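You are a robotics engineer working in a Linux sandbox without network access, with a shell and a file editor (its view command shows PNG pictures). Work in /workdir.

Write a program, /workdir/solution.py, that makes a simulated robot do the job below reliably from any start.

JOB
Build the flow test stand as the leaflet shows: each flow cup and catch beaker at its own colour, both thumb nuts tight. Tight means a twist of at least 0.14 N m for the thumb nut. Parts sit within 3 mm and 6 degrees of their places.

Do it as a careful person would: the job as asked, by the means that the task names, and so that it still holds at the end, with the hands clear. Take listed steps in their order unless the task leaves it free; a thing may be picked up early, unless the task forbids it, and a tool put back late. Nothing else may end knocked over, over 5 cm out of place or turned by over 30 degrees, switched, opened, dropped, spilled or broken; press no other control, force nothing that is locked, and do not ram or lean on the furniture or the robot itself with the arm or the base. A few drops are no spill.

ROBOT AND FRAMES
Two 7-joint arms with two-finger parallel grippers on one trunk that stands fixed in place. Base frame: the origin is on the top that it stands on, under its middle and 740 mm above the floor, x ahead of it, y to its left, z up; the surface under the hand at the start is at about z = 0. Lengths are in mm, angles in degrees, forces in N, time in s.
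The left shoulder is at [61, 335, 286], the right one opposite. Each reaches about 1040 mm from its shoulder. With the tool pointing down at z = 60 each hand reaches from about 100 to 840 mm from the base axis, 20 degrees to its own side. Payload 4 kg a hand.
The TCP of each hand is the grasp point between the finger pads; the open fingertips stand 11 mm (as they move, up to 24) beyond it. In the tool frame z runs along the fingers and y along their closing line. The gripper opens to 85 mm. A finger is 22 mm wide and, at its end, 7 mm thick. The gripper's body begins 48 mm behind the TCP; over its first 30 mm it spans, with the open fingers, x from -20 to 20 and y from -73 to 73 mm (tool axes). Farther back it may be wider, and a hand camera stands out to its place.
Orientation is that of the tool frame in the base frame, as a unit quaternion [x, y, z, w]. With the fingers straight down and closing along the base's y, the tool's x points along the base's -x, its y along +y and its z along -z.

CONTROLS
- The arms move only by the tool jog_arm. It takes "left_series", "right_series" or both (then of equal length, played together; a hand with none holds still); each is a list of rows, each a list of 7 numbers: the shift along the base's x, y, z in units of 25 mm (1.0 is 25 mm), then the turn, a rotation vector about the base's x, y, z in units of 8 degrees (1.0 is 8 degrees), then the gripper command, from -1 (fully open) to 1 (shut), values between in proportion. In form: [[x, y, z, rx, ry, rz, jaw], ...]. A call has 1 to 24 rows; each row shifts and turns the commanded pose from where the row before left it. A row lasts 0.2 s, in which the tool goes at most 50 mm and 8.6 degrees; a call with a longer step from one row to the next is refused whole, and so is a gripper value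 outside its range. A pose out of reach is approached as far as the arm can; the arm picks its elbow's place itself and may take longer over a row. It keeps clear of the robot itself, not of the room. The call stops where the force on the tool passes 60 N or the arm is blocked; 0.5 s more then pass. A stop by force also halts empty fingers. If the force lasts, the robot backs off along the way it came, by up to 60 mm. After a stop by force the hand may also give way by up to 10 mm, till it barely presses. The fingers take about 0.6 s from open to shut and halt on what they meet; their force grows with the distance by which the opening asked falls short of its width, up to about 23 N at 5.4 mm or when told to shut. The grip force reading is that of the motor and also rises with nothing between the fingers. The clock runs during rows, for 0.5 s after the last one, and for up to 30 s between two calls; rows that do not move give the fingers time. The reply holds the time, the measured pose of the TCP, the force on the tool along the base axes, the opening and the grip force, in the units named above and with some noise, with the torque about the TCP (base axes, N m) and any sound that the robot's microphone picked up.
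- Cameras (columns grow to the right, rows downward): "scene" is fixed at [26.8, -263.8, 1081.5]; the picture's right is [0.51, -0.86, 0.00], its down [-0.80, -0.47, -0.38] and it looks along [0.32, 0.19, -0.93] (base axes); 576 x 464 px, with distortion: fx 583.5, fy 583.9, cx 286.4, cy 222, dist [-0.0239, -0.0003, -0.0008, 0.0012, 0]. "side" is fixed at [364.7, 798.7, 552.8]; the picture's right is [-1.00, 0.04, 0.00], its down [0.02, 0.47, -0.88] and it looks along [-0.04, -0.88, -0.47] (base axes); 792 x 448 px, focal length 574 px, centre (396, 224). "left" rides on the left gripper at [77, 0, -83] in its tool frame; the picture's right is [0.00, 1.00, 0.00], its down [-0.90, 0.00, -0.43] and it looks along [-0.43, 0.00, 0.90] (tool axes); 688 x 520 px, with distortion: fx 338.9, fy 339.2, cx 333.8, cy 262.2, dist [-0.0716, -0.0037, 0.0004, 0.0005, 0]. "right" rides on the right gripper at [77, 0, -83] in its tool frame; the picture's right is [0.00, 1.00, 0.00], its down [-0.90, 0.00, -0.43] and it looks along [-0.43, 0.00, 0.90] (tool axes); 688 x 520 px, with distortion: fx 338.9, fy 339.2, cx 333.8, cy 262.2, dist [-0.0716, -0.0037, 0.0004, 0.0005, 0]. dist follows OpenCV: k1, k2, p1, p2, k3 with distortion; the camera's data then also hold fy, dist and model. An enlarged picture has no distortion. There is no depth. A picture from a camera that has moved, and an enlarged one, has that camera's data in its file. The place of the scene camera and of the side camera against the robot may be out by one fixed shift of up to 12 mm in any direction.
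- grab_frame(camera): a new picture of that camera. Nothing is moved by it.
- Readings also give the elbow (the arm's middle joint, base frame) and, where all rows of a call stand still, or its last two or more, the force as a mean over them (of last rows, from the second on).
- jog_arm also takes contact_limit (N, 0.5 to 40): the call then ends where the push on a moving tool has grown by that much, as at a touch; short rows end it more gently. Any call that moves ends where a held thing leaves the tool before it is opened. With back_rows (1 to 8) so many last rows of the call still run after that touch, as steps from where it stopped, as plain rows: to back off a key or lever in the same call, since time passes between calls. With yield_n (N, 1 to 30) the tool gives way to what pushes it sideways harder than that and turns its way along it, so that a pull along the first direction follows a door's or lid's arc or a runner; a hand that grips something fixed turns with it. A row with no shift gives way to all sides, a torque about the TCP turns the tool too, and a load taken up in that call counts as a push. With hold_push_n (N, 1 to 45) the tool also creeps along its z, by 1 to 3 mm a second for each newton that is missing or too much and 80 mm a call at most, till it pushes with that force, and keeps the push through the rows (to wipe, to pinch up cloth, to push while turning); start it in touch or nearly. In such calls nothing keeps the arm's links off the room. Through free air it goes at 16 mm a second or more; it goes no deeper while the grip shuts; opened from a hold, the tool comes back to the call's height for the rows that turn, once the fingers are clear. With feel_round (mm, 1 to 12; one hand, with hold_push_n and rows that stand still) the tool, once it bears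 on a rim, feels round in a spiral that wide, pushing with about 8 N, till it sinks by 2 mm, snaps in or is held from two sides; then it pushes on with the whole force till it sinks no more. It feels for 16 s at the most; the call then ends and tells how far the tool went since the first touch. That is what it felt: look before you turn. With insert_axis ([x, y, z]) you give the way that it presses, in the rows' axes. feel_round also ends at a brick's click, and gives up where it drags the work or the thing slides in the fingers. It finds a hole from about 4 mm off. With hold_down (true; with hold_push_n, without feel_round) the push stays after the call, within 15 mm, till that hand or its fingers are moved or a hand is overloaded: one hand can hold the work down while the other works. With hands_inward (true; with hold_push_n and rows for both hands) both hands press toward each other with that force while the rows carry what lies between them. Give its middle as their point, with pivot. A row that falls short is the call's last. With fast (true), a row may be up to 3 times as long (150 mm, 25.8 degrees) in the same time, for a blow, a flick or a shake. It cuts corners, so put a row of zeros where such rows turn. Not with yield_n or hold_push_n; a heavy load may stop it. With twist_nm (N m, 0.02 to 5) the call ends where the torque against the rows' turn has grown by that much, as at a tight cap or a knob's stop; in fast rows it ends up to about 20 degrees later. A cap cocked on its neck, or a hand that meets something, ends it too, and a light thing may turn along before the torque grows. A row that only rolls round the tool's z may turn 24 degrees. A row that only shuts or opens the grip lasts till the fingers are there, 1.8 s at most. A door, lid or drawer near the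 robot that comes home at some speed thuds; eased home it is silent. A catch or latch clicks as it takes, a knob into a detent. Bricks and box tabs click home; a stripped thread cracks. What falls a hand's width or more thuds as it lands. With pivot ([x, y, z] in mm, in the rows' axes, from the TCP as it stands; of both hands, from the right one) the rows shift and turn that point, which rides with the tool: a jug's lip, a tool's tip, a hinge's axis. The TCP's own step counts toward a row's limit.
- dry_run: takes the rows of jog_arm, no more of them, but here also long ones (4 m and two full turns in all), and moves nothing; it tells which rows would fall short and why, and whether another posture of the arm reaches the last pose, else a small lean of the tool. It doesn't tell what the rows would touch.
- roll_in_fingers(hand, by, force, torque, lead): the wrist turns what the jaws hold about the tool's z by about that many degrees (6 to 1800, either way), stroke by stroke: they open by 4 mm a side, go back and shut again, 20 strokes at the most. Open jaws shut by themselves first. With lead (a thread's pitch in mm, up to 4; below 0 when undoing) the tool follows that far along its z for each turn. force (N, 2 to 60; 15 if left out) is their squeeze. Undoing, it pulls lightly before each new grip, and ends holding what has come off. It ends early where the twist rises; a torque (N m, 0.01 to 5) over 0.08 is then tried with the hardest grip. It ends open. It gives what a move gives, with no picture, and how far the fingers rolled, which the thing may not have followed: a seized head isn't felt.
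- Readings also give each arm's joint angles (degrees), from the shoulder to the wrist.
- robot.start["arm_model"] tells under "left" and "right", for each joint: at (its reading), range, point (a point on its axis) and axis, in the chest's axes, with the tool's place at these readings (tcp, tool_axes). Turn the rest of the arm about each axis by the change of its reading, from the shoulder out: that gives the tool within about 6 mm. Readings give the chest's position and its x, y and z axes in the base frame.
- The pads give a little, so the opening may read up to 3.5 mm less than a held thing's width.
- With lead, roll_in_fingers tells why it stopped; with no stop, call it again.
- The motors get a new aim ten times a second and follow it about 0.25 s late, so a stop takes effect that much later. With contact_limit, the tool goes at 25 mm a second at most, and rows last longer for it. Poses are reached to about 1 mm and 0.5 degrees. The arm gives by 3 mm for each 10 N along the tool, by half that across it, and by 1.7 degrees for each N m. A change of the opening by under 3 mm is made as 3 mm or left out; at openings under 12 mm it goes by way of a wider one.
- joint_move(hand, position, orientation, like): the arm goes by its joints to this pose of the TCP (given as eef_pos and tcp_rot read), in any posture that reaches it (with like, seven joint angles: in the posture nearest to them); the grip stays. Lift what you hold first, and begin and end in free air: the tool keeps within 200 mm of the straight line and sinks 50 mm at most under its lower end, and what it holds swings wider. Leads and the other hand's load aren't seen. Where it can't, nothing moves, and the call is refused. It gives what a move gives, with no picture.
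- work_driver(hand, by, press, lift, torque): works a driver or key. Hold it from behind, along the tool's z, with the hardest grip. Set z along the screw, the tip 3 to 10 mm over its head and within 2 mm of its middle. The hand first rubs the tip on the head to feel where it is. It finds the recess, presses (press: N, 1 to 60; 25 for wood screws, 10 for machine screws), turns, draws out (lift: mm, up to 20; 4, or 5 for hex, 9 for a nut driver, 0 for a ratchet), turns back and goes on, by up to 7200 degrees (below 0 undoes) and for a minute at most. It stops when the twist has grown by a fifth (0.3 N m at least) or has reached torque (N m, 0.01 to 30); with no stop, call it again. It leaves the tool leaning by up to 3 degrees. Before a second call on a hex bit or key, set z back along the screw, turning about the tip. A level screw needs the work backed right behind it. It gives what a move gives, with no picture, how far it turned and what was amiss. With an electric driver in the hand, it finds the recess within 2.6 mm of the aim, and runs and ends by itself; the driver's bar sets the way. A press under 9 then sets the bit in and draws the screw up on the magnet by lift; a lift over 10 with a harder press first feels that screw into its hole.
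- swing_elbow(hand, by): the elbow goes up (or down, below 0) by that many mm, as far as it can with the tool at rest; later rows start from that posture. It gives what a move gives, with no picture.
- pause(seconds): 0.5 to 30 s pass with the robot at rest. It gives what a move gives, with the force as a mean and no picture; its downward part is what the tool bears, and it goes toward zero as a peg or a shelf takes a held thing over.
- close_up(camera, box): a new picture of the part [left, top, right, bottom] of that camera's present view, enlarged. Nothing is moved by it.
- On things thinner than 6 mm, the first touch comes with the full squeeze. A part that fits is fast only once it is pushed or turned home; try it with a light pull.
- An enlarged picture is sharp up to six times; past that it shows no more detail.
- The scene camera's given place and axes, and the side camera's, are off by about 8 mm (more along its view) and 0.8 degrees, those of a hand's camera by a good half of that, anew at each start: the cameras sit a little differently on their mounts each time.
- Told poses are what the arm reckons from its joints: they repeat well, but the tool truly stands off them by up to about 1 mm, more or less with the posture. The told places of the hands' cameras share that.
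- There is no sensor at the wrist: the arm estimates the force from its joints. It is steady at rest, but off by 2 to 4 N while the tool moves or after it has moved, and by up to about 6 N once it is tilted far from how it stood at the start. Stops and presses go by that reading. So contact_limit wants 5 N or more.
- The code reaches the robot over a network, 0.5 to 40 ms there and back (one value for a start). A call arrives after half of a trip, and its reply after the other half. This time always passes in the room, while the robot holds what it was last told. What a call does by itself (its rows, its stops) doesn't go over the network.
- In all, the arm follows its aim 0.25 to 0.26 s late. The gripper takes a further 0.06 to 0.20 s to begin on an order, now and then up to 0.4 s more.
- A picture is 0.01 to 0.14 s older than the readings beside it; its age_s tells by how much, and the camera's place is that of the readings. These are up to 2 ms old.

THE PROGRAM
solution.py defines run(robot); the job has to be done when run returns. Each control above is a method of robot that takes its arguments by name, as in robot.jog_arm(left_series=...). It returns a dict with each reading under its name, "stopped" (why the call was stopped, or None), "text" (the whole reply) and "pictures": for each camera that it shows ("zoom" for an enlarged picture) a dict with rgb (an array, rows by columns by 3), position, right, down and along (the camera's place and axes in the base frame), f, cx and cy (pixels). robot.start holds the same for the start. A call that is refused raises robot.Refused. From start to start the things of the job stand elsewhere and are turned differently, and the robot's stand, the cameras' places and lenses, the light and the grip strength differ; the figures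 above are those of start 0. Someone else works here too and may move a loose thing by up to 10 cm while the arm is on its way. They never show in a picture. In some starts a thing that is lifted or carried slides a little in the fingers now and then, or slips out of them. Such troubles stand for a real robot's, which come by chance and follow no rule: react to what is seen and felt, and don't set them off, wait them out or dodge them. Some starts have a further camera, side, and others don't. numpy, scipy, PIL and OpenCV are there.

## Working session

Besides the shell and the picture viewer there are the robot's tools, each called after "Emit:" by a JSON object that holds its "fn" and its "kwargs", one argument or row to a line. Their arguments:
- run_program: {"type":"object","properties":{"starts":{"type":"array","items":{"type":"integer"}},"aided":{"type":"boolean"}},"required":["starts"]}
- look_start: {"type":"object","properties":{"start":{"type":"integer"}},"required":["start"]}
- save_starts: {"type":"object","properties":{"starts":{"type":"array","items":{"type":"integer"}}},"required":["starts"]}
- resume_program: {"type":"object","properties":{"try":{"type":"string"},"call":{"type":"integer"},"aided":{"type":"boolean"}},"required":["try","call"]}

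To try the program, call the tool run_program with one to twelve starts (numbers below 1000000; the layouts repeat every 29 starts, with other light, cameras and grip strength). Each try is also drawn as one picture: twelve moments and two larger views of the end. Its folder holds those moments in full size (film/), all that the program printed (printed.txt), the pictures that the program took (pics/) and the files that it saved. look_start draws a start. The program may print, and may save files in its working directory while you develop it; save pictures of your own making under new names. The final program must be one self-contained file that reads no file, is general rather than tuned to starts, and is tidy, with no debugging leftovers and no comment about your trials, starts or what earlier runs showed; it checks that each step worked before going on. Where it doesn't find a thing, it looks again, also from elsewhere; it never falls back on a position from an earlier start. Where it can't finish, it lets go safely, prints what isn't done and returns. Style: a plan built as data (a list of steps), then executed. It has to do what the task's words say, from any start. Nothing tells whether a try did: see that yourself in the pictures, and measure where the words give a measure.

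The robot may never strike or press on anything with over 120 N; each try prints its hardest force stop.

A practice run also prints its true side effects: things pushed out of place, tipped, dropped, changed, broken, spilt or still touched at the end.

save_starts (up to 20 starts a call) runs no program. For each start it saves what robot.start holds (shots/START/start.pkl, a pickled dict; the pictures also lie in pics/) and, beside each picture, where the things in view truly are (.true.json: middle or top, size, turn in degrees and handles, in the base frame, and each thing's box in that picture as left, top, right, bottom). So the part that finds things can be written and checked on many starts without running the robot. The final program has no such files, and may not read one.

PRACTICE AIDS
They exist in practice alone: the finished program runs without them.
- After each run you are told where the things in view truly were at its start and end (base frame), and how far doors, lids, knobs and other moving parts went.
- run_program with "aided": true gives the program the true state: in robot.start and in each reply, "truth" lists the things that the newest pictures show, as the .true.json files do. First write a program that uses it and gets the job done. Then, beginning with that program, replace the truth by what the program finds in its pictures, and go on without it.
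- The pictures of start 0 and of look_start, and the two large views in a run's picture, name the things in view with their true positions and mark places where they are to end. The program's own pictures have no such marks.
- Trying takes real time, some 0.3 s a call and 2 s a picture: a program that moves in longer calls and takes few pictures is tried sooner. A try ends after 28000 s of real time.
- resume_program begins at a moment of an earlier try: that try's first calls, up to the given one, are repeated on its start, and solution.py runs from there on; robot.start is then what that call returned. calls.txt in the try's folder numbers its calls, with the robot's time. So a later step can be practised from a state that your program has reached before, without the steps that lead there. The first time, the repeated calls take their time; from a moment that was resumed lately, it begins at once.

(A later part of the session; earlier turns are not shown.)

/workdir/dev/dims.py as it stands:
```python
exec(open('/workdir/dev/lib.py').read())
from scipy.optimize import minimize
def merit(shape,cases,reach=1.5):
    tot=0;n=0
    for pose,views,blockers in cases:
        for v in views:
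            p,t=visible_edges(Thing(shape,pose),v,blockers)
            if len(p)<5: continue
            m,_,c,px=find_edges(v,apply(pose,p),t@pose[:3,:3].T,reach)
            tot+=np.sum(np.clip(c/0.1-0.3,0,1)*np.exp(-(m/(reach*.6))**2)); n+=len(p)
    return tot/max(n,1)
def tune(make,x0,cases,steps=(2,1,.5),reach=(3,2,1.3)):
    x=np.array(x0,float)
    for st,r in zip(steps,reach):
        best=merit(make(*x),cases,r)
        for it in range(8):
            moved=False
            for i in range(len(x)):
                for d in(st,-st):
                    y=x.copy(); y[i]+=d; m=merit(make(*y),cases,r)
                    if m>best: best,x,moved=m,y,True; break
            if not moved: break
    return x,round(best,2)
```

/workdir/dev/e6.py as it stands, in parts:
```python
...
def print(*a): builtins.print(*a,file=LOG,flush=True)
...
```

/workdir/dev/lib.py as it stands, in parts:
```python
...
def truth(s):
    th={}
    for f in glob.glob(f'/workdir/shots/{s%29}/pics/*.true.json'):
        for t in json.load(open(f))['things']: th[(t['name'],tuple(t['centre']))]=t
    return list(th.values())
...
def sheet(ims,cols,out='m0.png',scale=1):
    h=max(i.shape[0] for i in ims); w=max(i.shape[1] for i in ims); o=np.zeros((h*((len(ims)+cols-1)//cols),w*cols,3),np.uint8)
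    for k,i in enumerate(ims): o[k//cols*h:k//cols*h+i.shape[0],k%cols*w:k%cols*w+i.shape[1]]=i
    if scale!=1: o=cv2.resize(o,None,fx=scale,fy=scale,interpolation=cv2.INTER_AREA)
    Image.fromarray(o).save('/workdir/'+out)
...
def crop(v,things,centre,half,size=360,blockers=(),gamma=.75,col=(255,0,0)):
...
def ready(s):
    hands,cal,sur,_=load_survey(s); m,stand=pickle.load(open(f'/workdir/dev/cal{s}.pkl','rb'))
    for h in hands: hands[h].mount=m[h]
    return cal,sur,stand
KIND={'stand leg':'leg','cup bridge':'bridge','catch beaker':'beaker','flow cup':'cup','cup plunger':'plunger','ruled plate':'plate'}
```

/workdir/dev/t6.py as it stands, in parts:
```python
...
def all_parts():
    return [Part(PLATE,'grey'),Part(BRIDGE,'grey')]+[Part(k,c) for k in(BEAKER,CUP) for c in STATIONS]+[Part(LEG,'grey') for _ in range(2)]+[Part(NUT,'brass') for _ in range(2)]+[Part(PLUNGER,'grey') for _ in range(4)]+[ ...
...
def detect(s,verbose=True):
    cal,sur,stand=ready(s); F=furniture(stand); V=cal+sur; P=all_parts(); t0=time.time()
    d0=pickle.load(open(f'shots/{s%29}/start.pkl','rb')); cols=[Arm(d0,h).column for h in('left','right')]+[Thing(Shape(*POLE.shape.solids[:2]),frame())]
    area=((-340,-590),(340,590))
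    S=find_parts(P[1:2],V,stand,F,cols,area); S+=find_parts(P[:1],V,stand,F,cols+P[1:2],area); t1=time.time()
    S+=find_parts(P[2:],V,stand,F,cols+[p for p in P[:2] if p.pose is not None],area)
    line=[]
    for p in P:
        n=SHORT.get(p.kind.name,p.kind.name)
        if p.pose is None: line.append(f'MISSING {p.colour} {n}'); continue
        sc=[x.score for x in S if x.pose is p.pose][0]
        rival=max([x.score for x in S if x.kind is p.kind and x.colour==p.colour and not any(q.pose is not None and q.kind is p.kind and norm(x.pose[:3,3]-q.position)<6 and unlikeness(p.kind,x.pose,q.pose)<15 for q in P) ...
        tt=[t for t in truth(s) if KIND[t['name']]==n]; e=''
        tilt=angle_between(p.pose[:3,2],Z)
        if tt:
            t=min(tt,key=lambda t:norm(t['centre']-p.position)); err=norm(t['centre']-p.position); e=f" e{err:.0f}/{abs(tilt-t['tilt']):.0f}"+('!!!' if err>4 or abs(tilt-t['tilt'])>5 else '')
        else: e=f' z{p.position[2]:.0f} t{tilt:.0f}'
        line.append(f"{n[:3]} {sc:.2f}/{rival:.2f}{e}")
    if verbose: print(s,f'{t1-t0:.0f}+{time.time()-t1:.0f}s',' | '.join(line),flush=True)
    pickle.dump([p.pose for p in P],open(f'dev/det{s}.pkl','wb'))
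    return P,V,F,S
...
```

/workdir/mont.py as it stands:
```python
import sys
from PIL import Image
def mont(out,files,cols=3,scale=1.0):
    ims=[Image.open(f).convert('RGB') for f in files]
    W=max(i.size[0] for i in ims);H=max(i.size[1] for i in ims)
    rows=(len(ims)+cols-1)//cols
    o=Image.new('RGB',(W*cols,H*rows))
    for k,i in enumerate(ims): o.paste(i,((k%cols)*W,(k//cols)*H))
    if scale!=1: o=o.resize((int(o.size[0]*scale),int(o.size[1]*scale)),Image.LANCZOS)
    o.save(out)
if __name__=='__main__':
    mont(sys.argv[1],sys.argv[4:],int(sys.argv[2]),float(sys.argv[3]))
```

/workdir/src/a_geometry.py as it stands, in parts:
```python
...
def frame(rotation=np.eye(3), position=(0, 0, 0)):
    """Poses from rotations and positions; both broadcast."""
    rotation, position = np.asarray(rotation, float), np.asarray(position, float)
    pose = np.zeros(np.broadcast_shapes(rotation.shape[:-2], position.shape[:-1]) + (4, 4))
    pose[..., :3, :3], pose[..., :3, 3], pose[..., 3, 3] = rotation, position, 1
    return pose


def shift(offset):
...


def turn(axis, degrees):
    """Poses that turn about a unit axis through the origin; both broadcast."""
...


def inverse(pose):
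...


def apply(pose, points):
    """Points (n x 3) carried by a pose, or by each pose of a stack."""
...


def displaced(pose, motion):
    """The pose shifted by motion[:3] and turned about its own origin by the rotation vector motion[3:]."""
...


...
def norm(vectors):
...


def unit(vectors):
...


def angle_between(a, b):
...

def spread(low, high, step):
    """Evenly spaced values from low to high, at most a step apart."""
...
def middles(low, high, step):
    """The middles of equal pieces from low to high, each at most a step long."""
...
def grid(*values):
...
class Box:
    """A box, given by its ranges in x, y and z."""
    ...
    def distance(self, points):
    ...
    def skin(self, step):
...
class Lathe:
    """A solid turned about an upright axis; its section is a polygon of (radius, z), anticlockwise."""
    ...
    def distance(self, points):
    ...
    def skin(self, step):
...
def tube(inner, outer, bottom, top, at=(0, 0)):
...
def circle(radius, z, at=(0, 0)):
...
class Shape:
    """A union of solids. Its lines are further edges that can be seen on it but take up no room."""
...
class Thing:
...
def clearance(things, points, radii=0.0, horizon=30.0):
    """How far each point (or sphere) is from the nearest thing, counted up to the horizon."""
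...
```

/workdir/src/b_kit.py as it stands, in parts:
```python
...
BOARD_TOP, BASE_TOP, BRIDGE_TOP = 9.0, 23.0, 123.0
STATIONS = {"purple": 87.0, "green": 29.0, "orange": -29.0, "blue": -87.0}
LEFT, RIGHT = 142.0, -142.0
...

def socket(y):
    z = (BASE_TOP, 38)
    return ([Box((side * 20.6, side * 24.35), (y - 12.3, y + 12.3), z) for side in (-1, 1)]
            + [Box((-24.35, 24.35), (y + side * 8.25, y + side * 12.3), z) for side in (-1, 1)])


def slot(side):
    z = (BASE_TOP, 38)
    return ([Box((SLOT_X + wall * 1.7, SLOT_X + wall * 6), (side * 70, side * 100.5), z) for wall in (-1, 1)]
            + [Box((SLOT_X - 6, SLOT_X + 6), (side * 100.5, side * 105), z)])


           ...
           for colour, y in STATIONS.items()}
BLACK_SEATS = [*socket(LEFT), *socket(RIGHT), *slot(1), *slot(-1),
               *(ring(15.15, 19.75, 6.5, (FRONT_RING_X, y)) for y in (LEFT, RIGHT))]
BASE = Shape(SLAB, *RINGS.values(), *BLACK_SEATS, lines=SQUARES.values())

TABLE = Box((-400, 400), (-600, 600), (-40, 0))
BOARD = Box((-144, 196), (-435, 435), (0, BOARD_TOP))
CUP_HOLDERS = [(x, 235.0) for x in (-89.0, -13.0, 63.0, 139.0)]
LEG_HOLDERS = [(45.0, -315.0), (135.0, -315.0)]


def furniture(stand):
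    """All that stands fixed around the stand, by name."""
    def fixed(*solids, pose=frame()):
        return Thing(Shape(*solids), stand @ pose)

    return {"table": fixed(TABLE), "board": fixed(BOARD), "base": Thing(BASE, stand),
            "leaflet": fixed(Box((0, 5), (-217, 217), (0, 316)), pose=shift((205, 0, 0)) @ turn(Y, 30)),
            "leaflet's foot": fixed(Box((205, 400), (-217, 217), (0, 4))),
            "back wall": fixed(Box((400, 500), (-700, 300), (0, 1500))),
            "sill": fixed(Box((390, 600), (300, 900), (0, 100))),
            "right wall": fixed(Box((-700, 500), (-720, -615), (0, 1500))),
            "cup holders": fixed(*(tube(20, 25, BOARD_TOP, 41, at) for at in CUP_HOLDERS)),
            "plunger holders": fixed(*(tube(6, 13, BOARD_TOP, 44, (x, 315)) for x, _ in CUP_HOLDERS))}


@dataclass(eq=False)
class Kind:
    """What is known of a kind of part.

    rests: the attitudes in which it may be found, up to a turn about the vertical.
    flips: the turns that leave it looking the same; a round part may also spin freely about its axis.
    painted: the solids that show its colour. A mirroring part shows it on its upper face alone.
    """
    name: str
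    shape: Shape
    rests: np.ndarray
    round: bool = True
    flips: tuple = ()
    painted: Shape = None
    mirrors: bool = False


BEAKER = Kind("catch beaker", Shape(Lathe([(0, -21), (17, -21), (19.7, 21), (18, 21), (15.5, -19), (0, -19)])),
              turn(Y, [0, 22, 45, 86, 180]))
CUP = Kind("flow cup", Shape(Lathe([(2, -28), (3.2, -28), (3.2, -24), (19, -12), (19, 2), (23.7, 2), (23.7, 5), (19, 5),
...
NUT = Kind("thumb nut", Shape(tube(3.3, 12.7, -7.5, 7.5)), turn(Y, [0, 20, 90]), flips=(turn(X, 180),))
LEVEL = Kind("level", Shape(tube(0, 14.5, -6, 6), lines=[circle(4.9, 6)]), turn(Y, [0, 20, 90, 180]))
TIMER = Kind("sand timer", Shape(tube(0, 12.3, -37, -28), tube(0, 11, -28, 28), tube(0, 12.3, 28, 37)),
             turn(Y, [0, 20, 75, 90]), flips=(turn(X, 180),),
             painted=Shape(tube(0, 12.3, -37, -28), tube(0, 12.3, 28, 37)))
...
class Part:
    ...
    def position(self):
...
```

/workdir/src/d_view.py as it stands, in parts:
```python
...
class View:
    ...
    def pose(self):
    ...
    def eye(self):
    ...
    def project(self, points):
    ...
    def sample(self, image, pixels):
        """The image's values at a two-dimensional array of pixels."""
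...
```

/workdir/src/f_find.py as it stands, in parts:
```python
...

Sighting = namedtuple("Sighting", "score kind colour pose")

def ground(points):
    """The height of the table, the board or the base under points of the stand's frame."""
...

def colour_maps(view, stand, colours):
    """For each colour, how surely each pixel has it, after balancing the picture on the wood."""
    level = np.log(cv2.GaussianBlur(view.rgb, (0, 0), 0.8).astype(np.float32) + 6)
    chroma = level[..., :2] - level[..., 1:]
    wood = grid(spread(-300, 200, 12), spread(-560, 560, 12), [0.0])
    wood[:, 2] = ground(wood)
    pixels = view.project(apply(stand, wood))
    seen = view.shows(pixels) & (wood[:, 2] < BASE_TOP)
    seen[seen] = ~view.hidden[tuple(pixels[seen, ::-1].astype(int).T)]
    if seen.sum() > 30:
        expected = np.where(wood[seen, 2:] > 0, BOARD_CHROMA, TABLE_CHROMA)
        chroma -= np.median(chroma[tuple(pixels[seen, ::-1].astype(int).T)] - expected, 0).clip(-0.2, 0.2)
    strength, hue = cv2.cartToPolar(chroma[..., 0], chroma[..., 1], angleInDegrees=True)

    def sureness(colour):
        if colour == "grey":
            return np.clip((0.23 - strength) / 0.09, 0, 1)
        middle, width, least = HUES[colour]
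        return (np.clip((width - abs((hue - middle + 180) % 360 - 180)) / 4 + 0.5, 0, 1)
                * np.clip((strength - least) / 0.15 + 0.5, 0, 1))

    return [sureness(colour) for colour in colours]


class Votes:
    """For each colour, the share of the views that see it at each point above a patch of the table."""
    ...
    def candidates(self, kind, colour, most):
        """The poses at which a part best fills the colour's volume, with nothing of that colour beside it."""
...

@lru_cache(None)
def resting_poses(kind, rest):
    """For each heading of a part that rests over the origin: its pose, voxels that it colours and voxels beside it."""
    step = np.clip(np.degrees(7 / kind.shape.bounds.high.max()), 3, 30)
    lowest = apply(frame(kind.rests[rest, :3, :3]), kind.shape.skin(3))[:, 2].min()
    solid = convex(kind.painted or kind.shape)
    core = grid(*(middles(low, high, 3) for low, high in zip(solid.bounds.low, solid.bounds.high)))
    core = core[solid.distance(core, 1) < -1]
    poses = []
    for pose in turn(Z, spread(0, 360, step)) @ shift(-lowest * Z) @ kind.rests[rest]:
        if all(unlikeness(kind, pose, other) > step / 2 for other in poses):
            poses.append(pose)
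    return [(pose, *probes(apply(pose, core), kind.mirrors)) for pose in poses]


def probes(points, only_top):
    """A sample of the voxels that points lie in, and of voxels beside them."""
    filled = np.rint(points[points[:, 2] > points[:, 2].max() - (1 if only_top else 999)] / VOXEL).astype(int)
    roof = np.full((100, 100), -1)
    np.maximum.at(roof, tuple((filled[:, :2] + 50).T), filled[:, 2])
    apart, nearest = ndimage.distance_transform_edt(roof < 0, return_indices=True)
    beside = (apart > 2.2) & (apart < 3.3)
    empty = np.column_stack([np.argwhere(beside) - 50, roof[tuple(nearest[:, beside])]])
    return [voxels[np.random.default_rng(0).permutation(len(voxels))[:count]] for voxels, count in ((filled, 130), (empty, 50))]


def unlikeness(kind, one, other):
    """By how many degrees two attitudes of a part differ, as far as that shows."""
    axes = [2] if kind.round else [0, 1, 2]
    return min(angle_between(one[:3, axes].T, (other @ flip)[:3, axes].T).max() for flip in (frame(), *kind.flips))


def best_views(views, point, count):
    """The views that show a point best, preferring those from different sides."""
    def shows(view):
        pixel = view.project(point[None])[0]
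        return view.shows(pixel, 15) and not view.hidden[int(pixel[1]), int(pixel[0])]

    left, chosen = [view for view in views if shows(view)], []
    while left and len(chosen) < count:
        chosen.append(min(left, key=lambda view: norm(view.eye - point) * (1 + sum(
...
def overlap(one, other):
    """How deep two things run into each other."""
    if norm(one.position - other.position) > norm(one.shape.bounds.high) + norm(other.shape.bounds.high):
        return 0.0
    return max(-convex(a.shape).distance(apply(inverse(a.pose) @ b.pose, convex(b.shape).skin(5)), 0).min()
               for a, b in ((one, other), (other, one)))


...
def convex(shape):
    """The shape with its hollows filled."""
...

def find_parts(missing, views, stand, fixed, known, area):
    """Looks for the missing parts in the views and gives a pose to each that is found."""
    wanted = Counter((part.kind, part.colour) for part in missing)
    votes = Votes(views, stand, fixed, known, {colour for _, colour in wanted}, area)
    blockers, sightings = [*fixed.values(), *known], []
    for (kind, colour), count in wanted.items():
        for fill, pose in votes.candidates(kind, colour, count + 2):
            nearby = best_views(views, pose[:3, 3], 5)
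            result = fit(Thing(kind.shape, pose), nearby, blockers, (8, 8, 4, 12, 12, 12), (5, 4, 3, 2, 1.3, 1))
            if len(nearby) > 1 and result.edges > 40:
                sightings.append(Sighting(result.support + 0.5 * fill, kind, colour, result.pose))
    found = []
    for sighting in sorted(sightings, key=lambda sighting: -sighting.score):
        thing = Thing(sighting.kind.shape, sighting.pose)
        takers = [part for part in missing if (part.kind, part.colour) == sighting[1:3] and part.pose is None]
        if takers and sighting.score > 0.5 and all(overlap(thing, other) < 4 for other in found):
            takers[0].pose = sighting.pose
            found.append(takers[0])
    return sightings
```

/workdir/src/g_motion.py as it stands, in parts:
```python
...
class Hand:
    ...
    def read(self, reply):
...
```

View /workdir/m0.png

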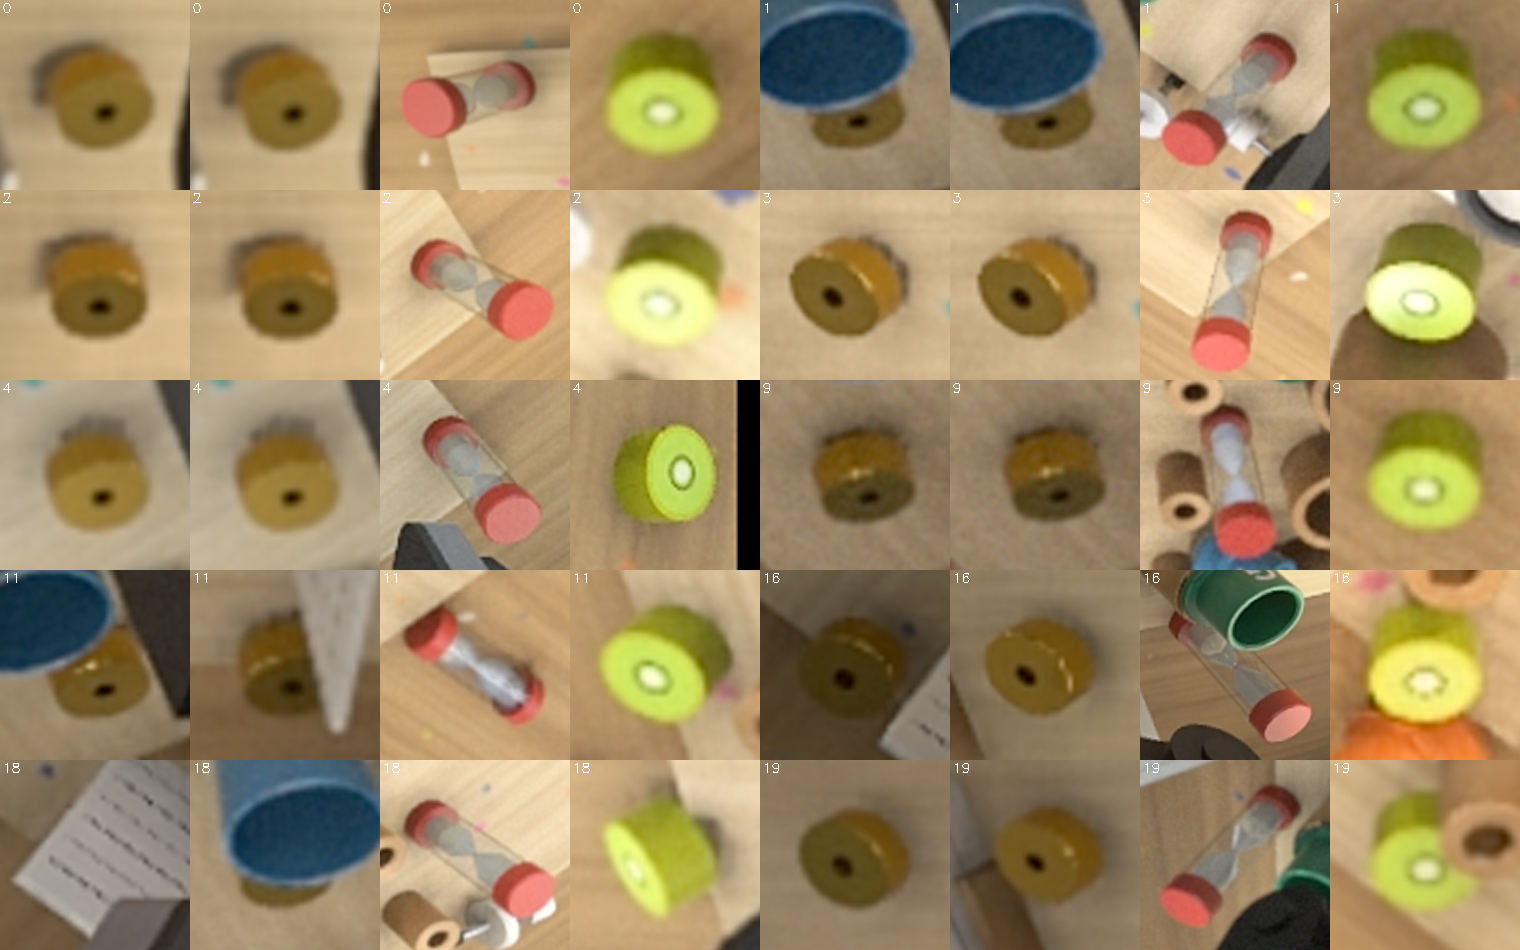

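```bash
cd /workdir && cat > dev/t14.py <<'EOF'
exec(open('dev/lib.py').read())
ims=[];L=[]
for s in (0,1,2,3,4,9,11,16,18,19):
    cal,sur,stand=ready(s); c=apply(stand,np.array([[25,-390,50.]]))[0]
    for v in best_views(cal+sur,c,12):
        e=apply(inverse(stand),v.eye[None])[0]; L.append((e[1],s,v,c))
L.sort(key=lambda l:l[0])
for y,s,v,c in L[:3]: print(s,y); ims.append(crop(v,[],c,60,500))
sheet(ims,3)
print([ (t['turn'],t['size']) for s in range(5) for t in truth(s) if t['name']=='ruled plate'])
print([ (t['turn'],t['size']) for s in range(2) for t in truth(s) if t['name']=='cup bridge'])
print([ (t['turn'],t['size'],t['tilt']) for s in range(2) for t in truth(s) if t['name']=='stand leg'])
EOF
python3 dev/t14.py; ls runs/003_start6 runs/004_start6 runs/003_start6/pics | head -60; ls *.png
```

```text
2 -568.2274824078175
3 -558.9638537665533
16 -557.0278292022792
runs/003_start6:
base.png
calls.txt
film
film.png
leaf_12.png
leaf_34.png
leaf_56.png
leaf_78.png
leaf_9.png
leaf_all.png
leaf_top.png
leftparts.png
pics
printed.txt
rightparts.png
solution.py

runs/003_start6/pics:
000_left.json
000_left.png
000_right.json
000_right.png
000_scene.json
000_scene.png
000_side.json
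000_side.png
002_zoom.json
002_zoom.png
003_zoom.json
003_zoom.png
004_zoom.json
004_zoom.png
005_zoom.json
005_zoom.png
006_zoom.json
006_zoom.png
007_zoom.json
007_zoom.png
008_zoom.json
008_zoom.png
009_zoom.json
009_zoom.png
010_zoom.json
010_zoom.png
011_zoom.json
011_zoom.png

runs/004_start6:
b00.pkl
b00.png
b01.pkl
b01.png
b02.pkl
b02.png
b03.pkl
b03.png
b04.pkl
b04.png
b05.pkl
m0.png
m1.pngTraceback (most recent call last):
  File "/workdir/dev/t14.py", line 10, in <module>
    print([ (t['turn'],t['size']) for s in range(5) for t in truth(s) if t['name']=='ruled plate'])
             ~^^^^^^^^
KeyError: 'turn'
```

View /workdir/m0.png

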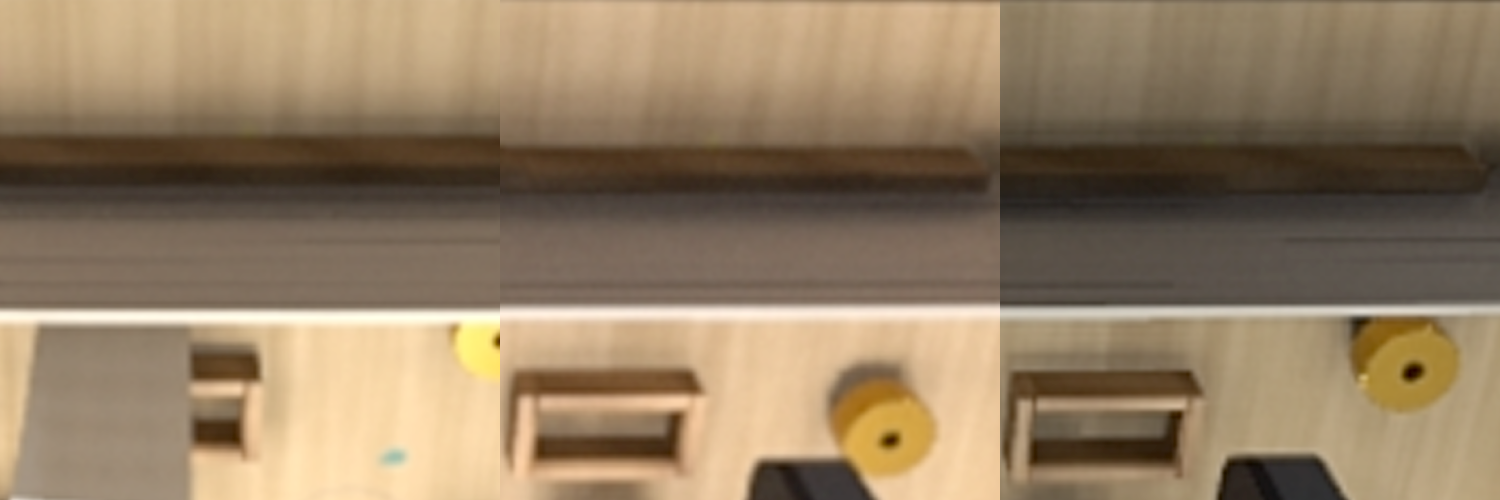

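```bash
cd /workdir && python3 mont.py m0.png 2 0.9 runs/003_start6/leaf_56.png runs/003_start6/leaf_9.png runs/003_start6/leaf_78.png runs/003_start6/leaf_top.png; python3 -c "
import json,glob
for f in glob.glob('shots/0/pics/*scene*.true.json'):
    for t in json.load(open(f))['things']:
        if t['name'] in('ruled plate','cup bridge','stand leg'): print(t)
"
```

```text
{'name': 'stand leg', 'centre': [380.0, -376.0, 66.0], 'size': [16.0, 40.0, 114.0], 'yaw': -100.0, 'tilt': 0, 'foot_top_z': [9.0, 123.0], 'box': [424, 296, 457, 330]}
{'name': 'stand leg', 'centre': [620.0, -396.0, 8.0], 'size': [16.0, 40.0, 114.0], 'yaw': 87.0, 'tilt': 90, 'foot_top_z': [0.0, 16.0], 'box': [477, 225, 497, 250]}
{'name': 'cup bridge', 'centre': [493.0, -90.0, 23.0], 'size': [316.0, 54.0, 8.0], 'yaw': -90.0, 'tilt': 0, 'foot_top_z': [19.0, 27.0], 'box': [254, 152, 407, 247]}
{'name': 'ruled plate', 'centre': [373.0, -480.0, 44.0], 'size': [199.0, 3.0, 70.0], 'yaw': 0.0, 'tilt': 0, 'foot_top_z': [9.0, 79.0], 'box': [462, 295, 519, 401]}
```

View /workdir/m0.png

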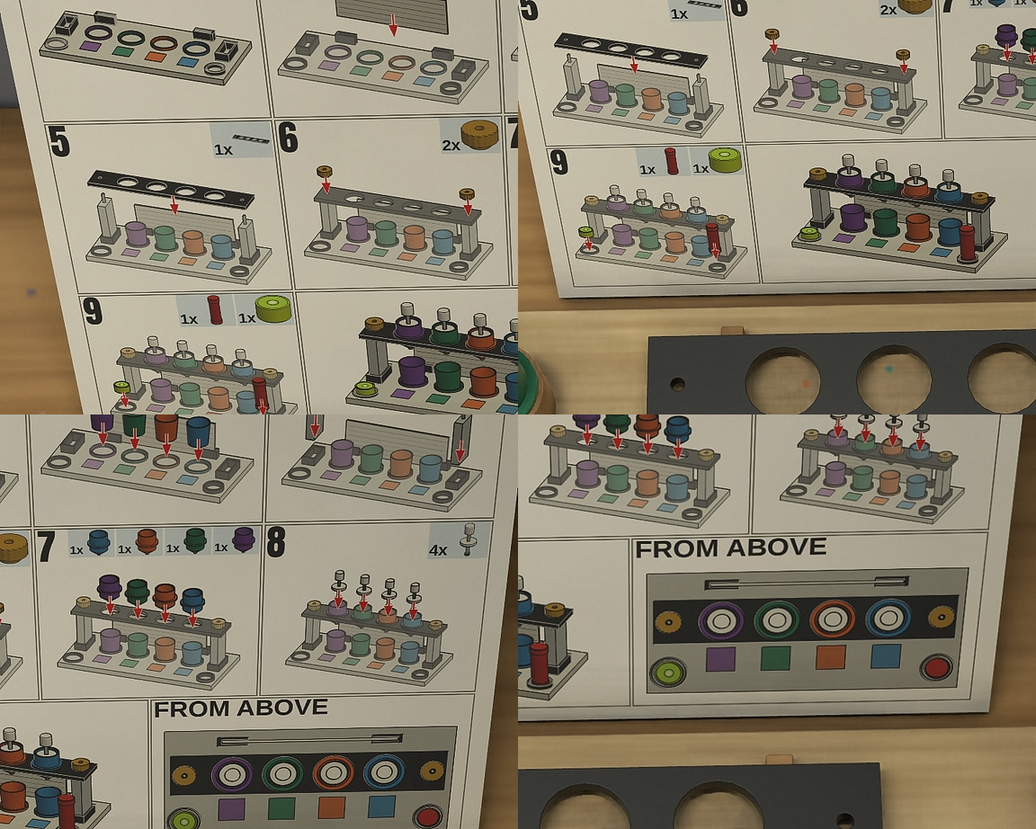

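```bash
cd /workdir && cat > dev/t15.py <<'EOF'
exec(open('dev/dims.py').read()); exec(open('dev/t6.py').read().split("if __name__")[0].split('\n',1)[1])
data=[]
for s in (0,3,4,9,16,19):
    cal,sur,stand=ready(s); P=all_parts()
    for p,T in zip(P,pickle.load(open(f'dev/det{s}.pkl','rb'))): p.pose=T
    data.append((P,cal+sur,stand,furniture(stand)))
def run(kind,make,x0,skip=0):
    C=[]
    for P,V,stand,F in data:
        for p in [p for p in P if p.kind is kind and p.pose is not None][:1]:
            if abs(p.pose[2,2])<.95: continue
            g=ground(apply(inverse(stand),p.position[None]))[0]
            C.append([shift([*p.position[:2],g]),best_views(V,p.position,4),[*F.values()]+[q for q in P if q.kind is not kind and q.pose is not None and norm(q.position-p.position)<120]])
    x=np.array(x0,float)
    for it in range(2):
        for c in C: c[0]=fit(Thing(make(*x),c[0]),c[1],c[2],(10,10,.3,.1,.1,1),(3,2,1.3,1)).pose
        x,m=tune(make,x,C,(1,.4),(2,1.2))
    print(kind.name,len(C),x,m,flush=True)
run(LEVEL,lambda r,h,i:Shape(tube(0,r,0,h),lines=[circle(i,h)]),[14.5,16,4.9])
run(NUT,lambda r,h,c,i:Shape(tube(i,r,c,h)),[13.3,15,4,3.2])
run(TIMER,lambda r,h,c,g:Shape(tube(0,r,0,c),tube(0,g,c,h-c),tube(0,r,h-c,h)),[13.5,76,9,12])
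EOF
time python3 dev/t15.py
```

```text
level 6 [14.9 16.4  5.9] 0.57
thumb nut 6 [13.3 15.4  6.4  2.6] 0.67
sand timer 6 [12.9 75.   9.  12. ] 0.56
real	0m7.306s
user	0m7.326s
sys	0m0.180s
```

```bash
cd /workdir && df -h . | tail -1 && du -sh runs shots
python3 - <<'EOF'
import re
s=open('src/b_kit.py').read()
a=s.index('TABLE = Box'); 
s=s[:a]+'''TABLE = Box((-400, 400), (-600, 600), (-40, 0))
BOARD = Box((-145, 195), (-440, 440), (0, BOARD_TOP))
HOLDER_ROW = (-89, -13, 63, 139)
HOLDERS = [*(tube(19.5, 25.5, BOARD_TOP, 41, (x, 235)) for x in HOLDER_ROW),
           *(tube(5.5, 13, BOARD_TOP, 39, (x, 315)) for x in HOLDER_ROW),
           *(Box((108, 182), (y - 6, y + 6), (BOARD_TOP, 19)) for y in (-115, 115)),
           *(Box((-45, 95), (-390 + side * 2, -390 + side * 9), (BOARD_TOP, 24.5)) for side in (-1, 1)),
           *walls((45, -315), (21, 9), 5, (BOARD_TOP, 22)), *walls((135, -315), (21, 9), 5, (BOARD_TOP, 22))]


def furniture(stand):
    """All that stands fixed around the stand, by name."""
    def fixed(*solids, pose=frame()):
        return Thing(Shape(*solids), stand @ pose)

    return {"table": fixed(TABLE), "board": fixed(BOARD), "base": Thing(BASE, stand), "holders": fixed(*HOLDERS),
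            "leaflet": fixed(Box((0, 5), (-217, 217), (0, 316)), pose=shift((205, 0, 0)) @ turn(Y, 30)),
            "leaflet's foot": fixed(Box((205, 400), (-217, 217), (0, 4))),
            "back wall": fixed(Box((400, 500), (-700, 300), (0, 1500))),
            "sill": fixed(Box((390, 600), (300, 900), (0, 100))),
            "right wall": fixed(Box((-700, 500), (-720, -615), (0, 1500)))}


Band = namedtuple("Band", "low high width spin", defaults=[0])


@dataclass(eq=False)
class Kind:
    """What is known of a kind of part.

    rests: the attitudes in which it may be found, up to a turn about the vertical.
    bands: the stretches of its z axis where it may be gripped, with its width there across the spun y axis.
    entry: how far it sinks from the mouth of its seat until it is home.
    flips: the turns that leave it looking the same; a round part may also spin freely about its axis.
    painted: the solids that show its colour. A mirroring part shows it on its upper face alone.
    """
    name: str
    shape: Shape
    rests: np.ndarray
    bands: list
    entry: float
    round: bool = True
    flips: tuple = ()
    painted: Shape = None
    mirrors: bool = False


BEAKER = Kind("catch beaker", Shape(Lathe([(0, -21), (17, -21), (19.9, 21), (18.4, 21), (15.3, -18), (0, -18)])),
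              rests=turn(Y, [0, 22, 45, 86, 180]), bands=[Band(-4, 21, 39.5)], entry=5)
CUP = Kind("flow cup", Shape(Lathe([(2, -28), (3.2, -28), (3.2, -24), (19, -12), (19, 2), (23.7, 2), (23.7, 5), (19, 5),
                                    (19, 28), (17, 28), (16, 26), (16, -12), (2, -12)])),
           rests=turn(Y, [0, 22, 46, 75, 100, 180]), bands=[Band(7, 28, 38)], entry=30)
PLUNGER = Kind("plunger", Shape(Lathe([(0, -37), (2, -37), (5, -33), (5, -29), (3, -29), (3, -7.5), (15.5, -7.5), (15.5, 1),
                                       (3, 1), (3, 19.5), (9, 19.5), (9, 37), (0, 37)])),
               rests=turn(Y, [0, 20, 45, 70, 85, 100, 114, 180]), bands=[Band(19.5, 37, 18)], entry=42,
               painted=Shape(tube(0, 15.5, -7.5, 1), tube(0, 9, 19.5, 37), tube(0, 4, -37, -29)))
LEG = Kind("leg", Shape(Box((-20, 20), (-8, 8), (-57, 35)), tube(0, 2.75, 35, 57)),
           rests=np.array([frame(), turn(X, 90), turn(Y, 90)]), bands=[Band(-15, 35, 16), Band(-15, 35, 40, 90)], entry=15,
           round=False, flips=(turn(Z, 180),), painted=Shape(Box((-20, 20), (-8, 8), (-57, 35))), mirrors=True)
BRIDGE = Kind("bridge", Shape(Box((-27, 27), (-158, 158), (-4, 4)),
                              lines=[*(circle(19.65, 4, (0, y)) for y in STATIONS.values()),
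                                     *(circle(3.65, 4, (0, y)) for y in (LEFT, RIGHT))]),
              rests=np.array([frame(), shift(10 * Z)]), bands=[Band(-4, 4, 54, 90)], entry=22,
              round=False, flips=(turn(Z, 180), turn(X, 180), turn(Y, 180)))
PLATE = Kind("ruled plate", Shape(Box((-1.5, 1.5), (-99.5, 99.5), (-35, 35))),
             rests=turn(Y, [0, 90]), bands=[Band(10, 35, 3, 90)], entry=15,
             round=False, flips=(turn(Z, 180), turn(X, 180), turn(Y, 180)))
NUT = Kind("thumb nut", Shape(Lathe([(3.2, -7.5), (6.5, -7.5), (6.5, -2), (13.3, -2), (13.3, 7.5), (3.2, 7.5)])),
           rests=turn(Y, [0, 22, 90, 180]), bands=[Band(-2, 7.5, 26.5)], entry=7)
LEVEL = Kind("level", Shape(tube(0, 14.8, -8, 8), lines=[circle(5, 8)]),
             rests=turn(Y, [0, 22, 90, 180]), bands=[Band(-8, 8, 29.5)], entry=6.5)
TIMER = Kind("sand timer", Shape(tube(0, 13, -37.5, -28.5), tube(0, 11.8, -28.5, 28.5), tube(0, 13, 28.5, 37.5)),
             rests=turn(Y, [0, 20, 80, 90]), bands=[Band(28.5, 37.5, 26)], entry=6.5, flips=(turn(X, 180),),
             painted=Shape(tube(0, 13, -37.5, -28.5), tube(0, 13, 28.5, 37.5)))


@dataclass(eq=False)
class Part:
    """A loose part. Its pose is None for as long as it is not known where it is."""
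    kind: Kind
    colour: str
    pose: np.ndarray = None

    @property
    def shape(self):
        return self.kind.shape

    @property
    def position(self):
        return self.pose[:3, 3]
'''
a=s.index('def socket(y)'); b=s.index('def slot(side)')
s=s[:a]+'''def walls(middle, half, thickness, z):
    """Four walls around a rectangular hollow."""
    (x, y), (a, b) = middle, half
    return ([Box((x + side * a, x + side * (a + thickness)), (y - b - thickness, y + b + thickness), z) for side in (-1, 1)]
            + [Box((x - a - thickness, x + a + thickness), (y + side * b, y + side * (b + thickness)), z) for side in (-1, 1)])


'''+s[b:]
s=s.replace('''BLACK_SEATS = [*socket(LEFT), *socket(RIGHT), *slot(1), *slot(-1),
''','''BLACK_SEATS = [*(wall for y in (LEFT, RIGHT) for wall in walls((0, y), (20.45, 8.35), 3.9, (BASE_TOP, 38))), *slot(1), *slot(-1),
''')
open('src/b_kit.py','w').write(s)
EOF
grep -n "def convex" -A12 src/f_find.py | head -5
```

```text
/dev/vda        252G  2.3G   79G   3% /
672M	runs
168M	shots
161:def convex(shape):
162-    """The shape with its hollows filled."""
163-    def filled(solid):
164-        if not isinstance(solid, Lathe):
165-            return solid
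```

```bash
cd /workdir && python3 - <<'EOF'
s=open('src/f_find.py').read()
s=s.replace('''    solid = convex(kind.painted or kind.shape)
    core = grid(*(middles(low, high, 3) for low, high in zip(solid.bounds.low, solid.bounds.high)))
    core = core[solid.distance(core, 1) < -1]
''','')
s=s.replace("return [(pose, *probes(apply(pose, core), kind.mirrors)) for pose in poses]","return [(pose, *probes(apply(pose, core(kind.painted or kind.shape, 3)), kind.mirrors)) for pose in poses]")
s=s.replace('''    return max(-convex(a.shape).distance(apply(inverse(a.pose) @ b.pose, convex(b.shape).skin(5)), 0).min()
''','''    return max(-convex(a.shape).distance(apply(inverse(a.pose) @ b.pose, core(b.shape, 3)), 0).min()
''')
a=s.index('def find_parts')
s=s[:a]+'''@lru_cache(None)
def core(shape, step):
    """Points throughout the shape and its hollows."""
    points = grid(*(middles(low, high, step) for low, high in zip(shape.bounds.low, shape.bounds.high)))
    return points[convex(shape).distance(points, 1) < -1]


def look_alikes(kind, pose):
    """Poses that are easily taken for this one: end for end, and slid along a long part."""
    body = (kind.painted if kind.mirrors else kind.shape).bounds
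    middle, size = (body.low + body.high) / 2, body.high - body.low
    others = []
    if unlikeness(kind, frame(), turn(X, 180)) > 90:
        across = min(np.eye(3)[:2], key=lambda axis: abs(pose[2, :3] @ axis))
        others.append(pose @ shift(middle) @ turn(across, 180) @ shift(-middle))
    if not kind.round and abs(pose[2, size.argmax()]) < 0.5:
        others += [start @ shift(slide * np.eye(3)[size.argmax()]) for start in (pose, *others)
                   for slide in (-45, -30, -15, 15, 30, 45)]
    return others


def sight(kind, pose, views, blockers):
    """Fits a part that rests near a pose. The support falls where it would float, sink in or stand on its head."""
    result = fit(Thing(kind.shape, pose), views, blockers, (8, 8, 4, 12, 12, 12), (5, 4, 3, 2, 1.3, 1))
    gap = clearance(blockers, apply(result.pose, kind.shape.skin(4))).min()
    odd = 0.02 * max(abs(gap) - 2.5, 0) + 0.05 * (unlikeness(kind, result.pose, frame()) > 150 and kind.round)
    return result._replace(support=result.support - odd if result.edges > 20 * len(views[:2]) else 0.0)


def best_look_alike(kind, result, views, blockers):
    """The best fit among a fit and those of its look-alikes."""
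    for _ in range(2):
        best = max([result, *(sight(kind, pose, views, blockers) for pose in look_alikes(kind, result.pose))],
                   key=lambda result: result.support)
        if best.support < result.support + 0.01:
            break
        result = best
    return result


def settled(kind, pose, things):
    """The pose made upright if it nearly is, and set down on what it nearly rests on."""
    pose = min((pose @ flip for flip in (frame(), *kind.flips)), key=lambda pose: -round(pose[2, 2], 2))
    if kind.round:
        pose = pose @ turn(Z, np.degrees(np.arctan2(-pose[2, 1], -pose[2, 0])))
    for axis in pose[:3, :3].T[2 if kind.round else 0:]:
        axis = axis * np.sign(axis[2])
        if 0.01 < angle_between(axis, Z) < (6 if kind.round else 2):
            pose = displaced(pose, np.append([0, 0, 0], unit(np.cross(axis, Z)) * angle_between(axis, Z)))
    lifts = np.arange(-3, 3.1, 0.5)
    touching = clearance(things, apply(pose, kind.shape.skin(4)) + lifts[:, None, None] * Z).min(1) < 0
    return shift(lifts[touching.argmin()] * Z) @ pose if touching[0] and not touching[-1] else pose


def find_parts(missing, views, stand, fixed, known, area):
    """Looks for the missing parts in the views and gives a pose to each that is found."""
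    wanted = Counter((part.kind, part.colour) for part in missing)
    votes = Votes(views, stand, fixed, known, {colour for _, colour in wanted}, area)
    blockers, sightings = [*fixed.values(), *known], []
    for (kind, colour), count in wanted.items():
        for fill, pose in votes.candidates(kind, colour, count + 2):
            nearby = best_views(views, pose[:3, 3], 5)
            if len(nearby) > 1:
                result = sight(kind, pose, nearby, blockers)
                sightings.append(Sighting(result.support + 0.5 * fill, kind, colour, result, nearby))
    found = []
    for score, kind, colour, result, nearby in sorted(sightings, key=lambda sighting: -sighting.score):
        takers = [part for part in missing if (part.kind, part.colour) == (kind, colour) and part.pose is None]
        if takers and score > 0.4 and all(overlap(Thing(kind.shape, result.pose), other) < 3 for other in found):
            best = best_look_alike(kind, result, nearby, blockers)
            if score - result.support + best.support > 0.6:
                takers[0].pose = settled(kind, best.pose, blockers)
                takers[0].score = score - result.support + best.support
                found.append(takers[0])
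    return sightings
'''
s=s.replace('namedtuple("Sighting", "score kind colour pose")','namedtuple("Sighting", "score kind colour fit views")')
open('src/f_find.py','w').write(s)
s=open('dev/t6.py').read()
a=s.index("        sc=[x.score"); b=s.index("        tt=[t for")
s=s[:a]+"        sc=p.score\n"+s[b:]
s=s.replace('''line.append(f"{n[:3]} {sc:.2f}/{rival:.2f}{e}")''','''
        if sc<.85 or '!' in e or (not tt and tilt>1): line.append(f"{n[:3]} {sc:.2f}{e}")'''.lstrip())
open('dev/t6.py','w').write(s)
EOF
(python3 dev/t6.py 0 1 2 3 4 & python3 dev/t6.py 9 11 16 18 19; wait)
```

```text
9 5+14s MISSING grey plate | cup 0.85 e5/0!!! | cup 0.89 e3/6!!!
0 6+15s plu 0.96 e4/1!!!
11 4+13s san 1.05 z13 t89
1 5+14s bea 0.77 e1/0
16 5+14s cup 0.77 e11/2!!!
2 5+14s cup 0.87 e1/11!!!
18 5+13s lev 1.25 z15 t148
3 5+13s 
19 5+12s plu 0.84 e3/5!!! | lev 1.24 z17 t180
4 4+11s MISSING grey leg
```

```bash
cd /workdir && sed -i 's/0.05 \* (unlikeness(kind, result.pose, frame()) > 150 and kind.round)/0.1 * (kind.round and unlikeness(kind, result.pose, frame()) > 125)/' src/f_find.py && sed -i 's/lines=\[circle(5, 8)\]/lines=[circle(5, 8), circle(3, 8)]/' src/b_kit.py && cat > dev/t16.py <<'EOF'
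exec(open('dev/t6.py').read().split("if __name__")[0])
ims=[]
for a in sys.argv[1:]:
    s,name,i=a.split(':'); s=int(s)
    cal,sur,stand=ready(s); P=all_parts()
    for p,T in zip(P,pickle.load(open(f'dev/det{s}.pkl','rb'))): p.pose=T
    t=sorted([t for t in truth(s) if KIND[t['name']]==name],key=lambda t:-t['tilt'])[int(i)]; c=np.array(t['centre'])
    near=[p for p in P if p.pose is not None and norm(p.position-c)<40]
    for v in best_views(cal+sur,c,5): ims.append(crop(v,near,c,max(t['size'])*.8,300,furniture(stand).values()))
    ims+=[np.zeros((9,9,3),np.uint8)]*(-len(ims)%5)
sheet(ims,5)
EOF
python3 dev/t16.py 9:plate:0 16:cup:0 2:cup:0 4:leg:0
```

```text
(no output)
```

View /workdir/m0.png

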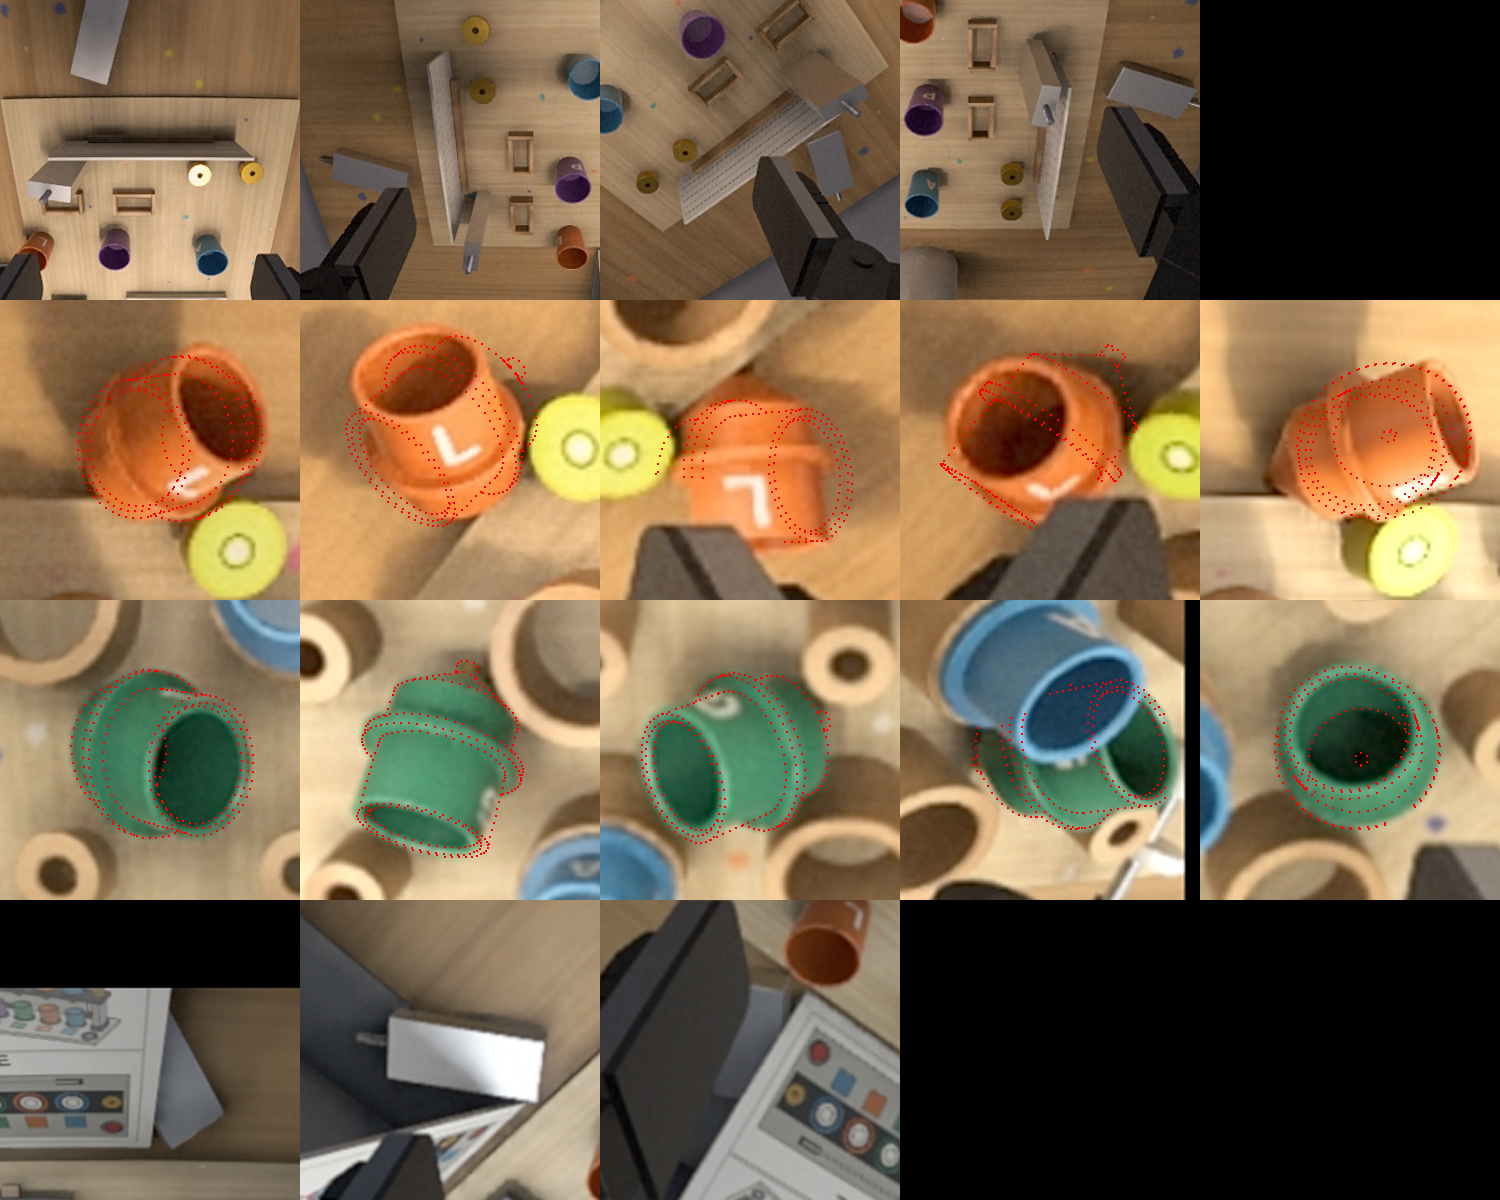

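```bash
cd /workdir && python3 - <<'EOF'
s=open('src/f_find.py').read()
s=s.replace('''    """Poses that are easily taken for this one: end for end, and slid along a long part."""''','''    """Poses that are easily taken for this one: end for end, slid along a long part, or tipped another way."""''')
s=s.replace('''                   for slide in (-45, -30, -15, 15, 30, 45)]
''','''                   for slide in (-45, -30, -15, 15, 30, 45)]
    if kind.round and pose[2, 2] < 0.99 and size.max() < 1.5 * size.min():
        attitudes = [frame(), *(turn(Z, spread(0, 300, 60))[:, None] @ turn(Y, [45, 90])).reshape(-1, 4, 4)]
        others += [shift(pose[:3, 3]) @ attitude for attitude in attitudes]
''')
open('src/f_find.py','w').write(s)
EOF
cat > dev/t17.py <<'EOF'
exec(open('dev/lib.py').read().replace('XX',''))
src=open('src/f_find.py').read(); a=src.index('def colour_maps'); b=src.index('    def sureness'); exec(src[a:b].replace('colour_maps','cm')+'    return strength,level.mean(-1)\n')
for s in (9,19,2,0,16):
    cal,sur,stand=ready(s); out=[]
    P=apply(stand,grid(spread(-60,110,8),[-390.],spread(40,72,4))); W=apply(stand,grid(spread(-100,160,8),spread(-290,-190,8),[9.]))
    for v in best_views(cal+sur,P.mean(0),6):
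        st,l=cm(v,stand,[]); u=v.project(P)[None]; w=v.project(W)[None]
        out.append(f"{np.median(v.sample(st,u)):.2f}/{np.percentile(v.sample(st,w),[25])[0]:.2f}")
    print(s,out)
EOF
python3 dev/t17.py
```

```text
9 ['0.21/0.31', '0.13/0.32', '0.12/0.32']
19 ['0.12/0.31', '0.18/0.20', '0.12/0.32', '0.16/0.34', '0.12/0.32']
2 ['0.13/0.30', '0.14/0.32', '0.24/0.30', '0.11/0.31', '0.13/0.33', '0.10/0.04']
0 ['0.13/0.32', '0.26/0.32', '0.14/0.32', '0.13/0.32', '0.22/0.09']
16 ['0.13/0.32', '0.16/0.23', '0.12/0.31', '0.15/0.33', '0.13/0.32']
```

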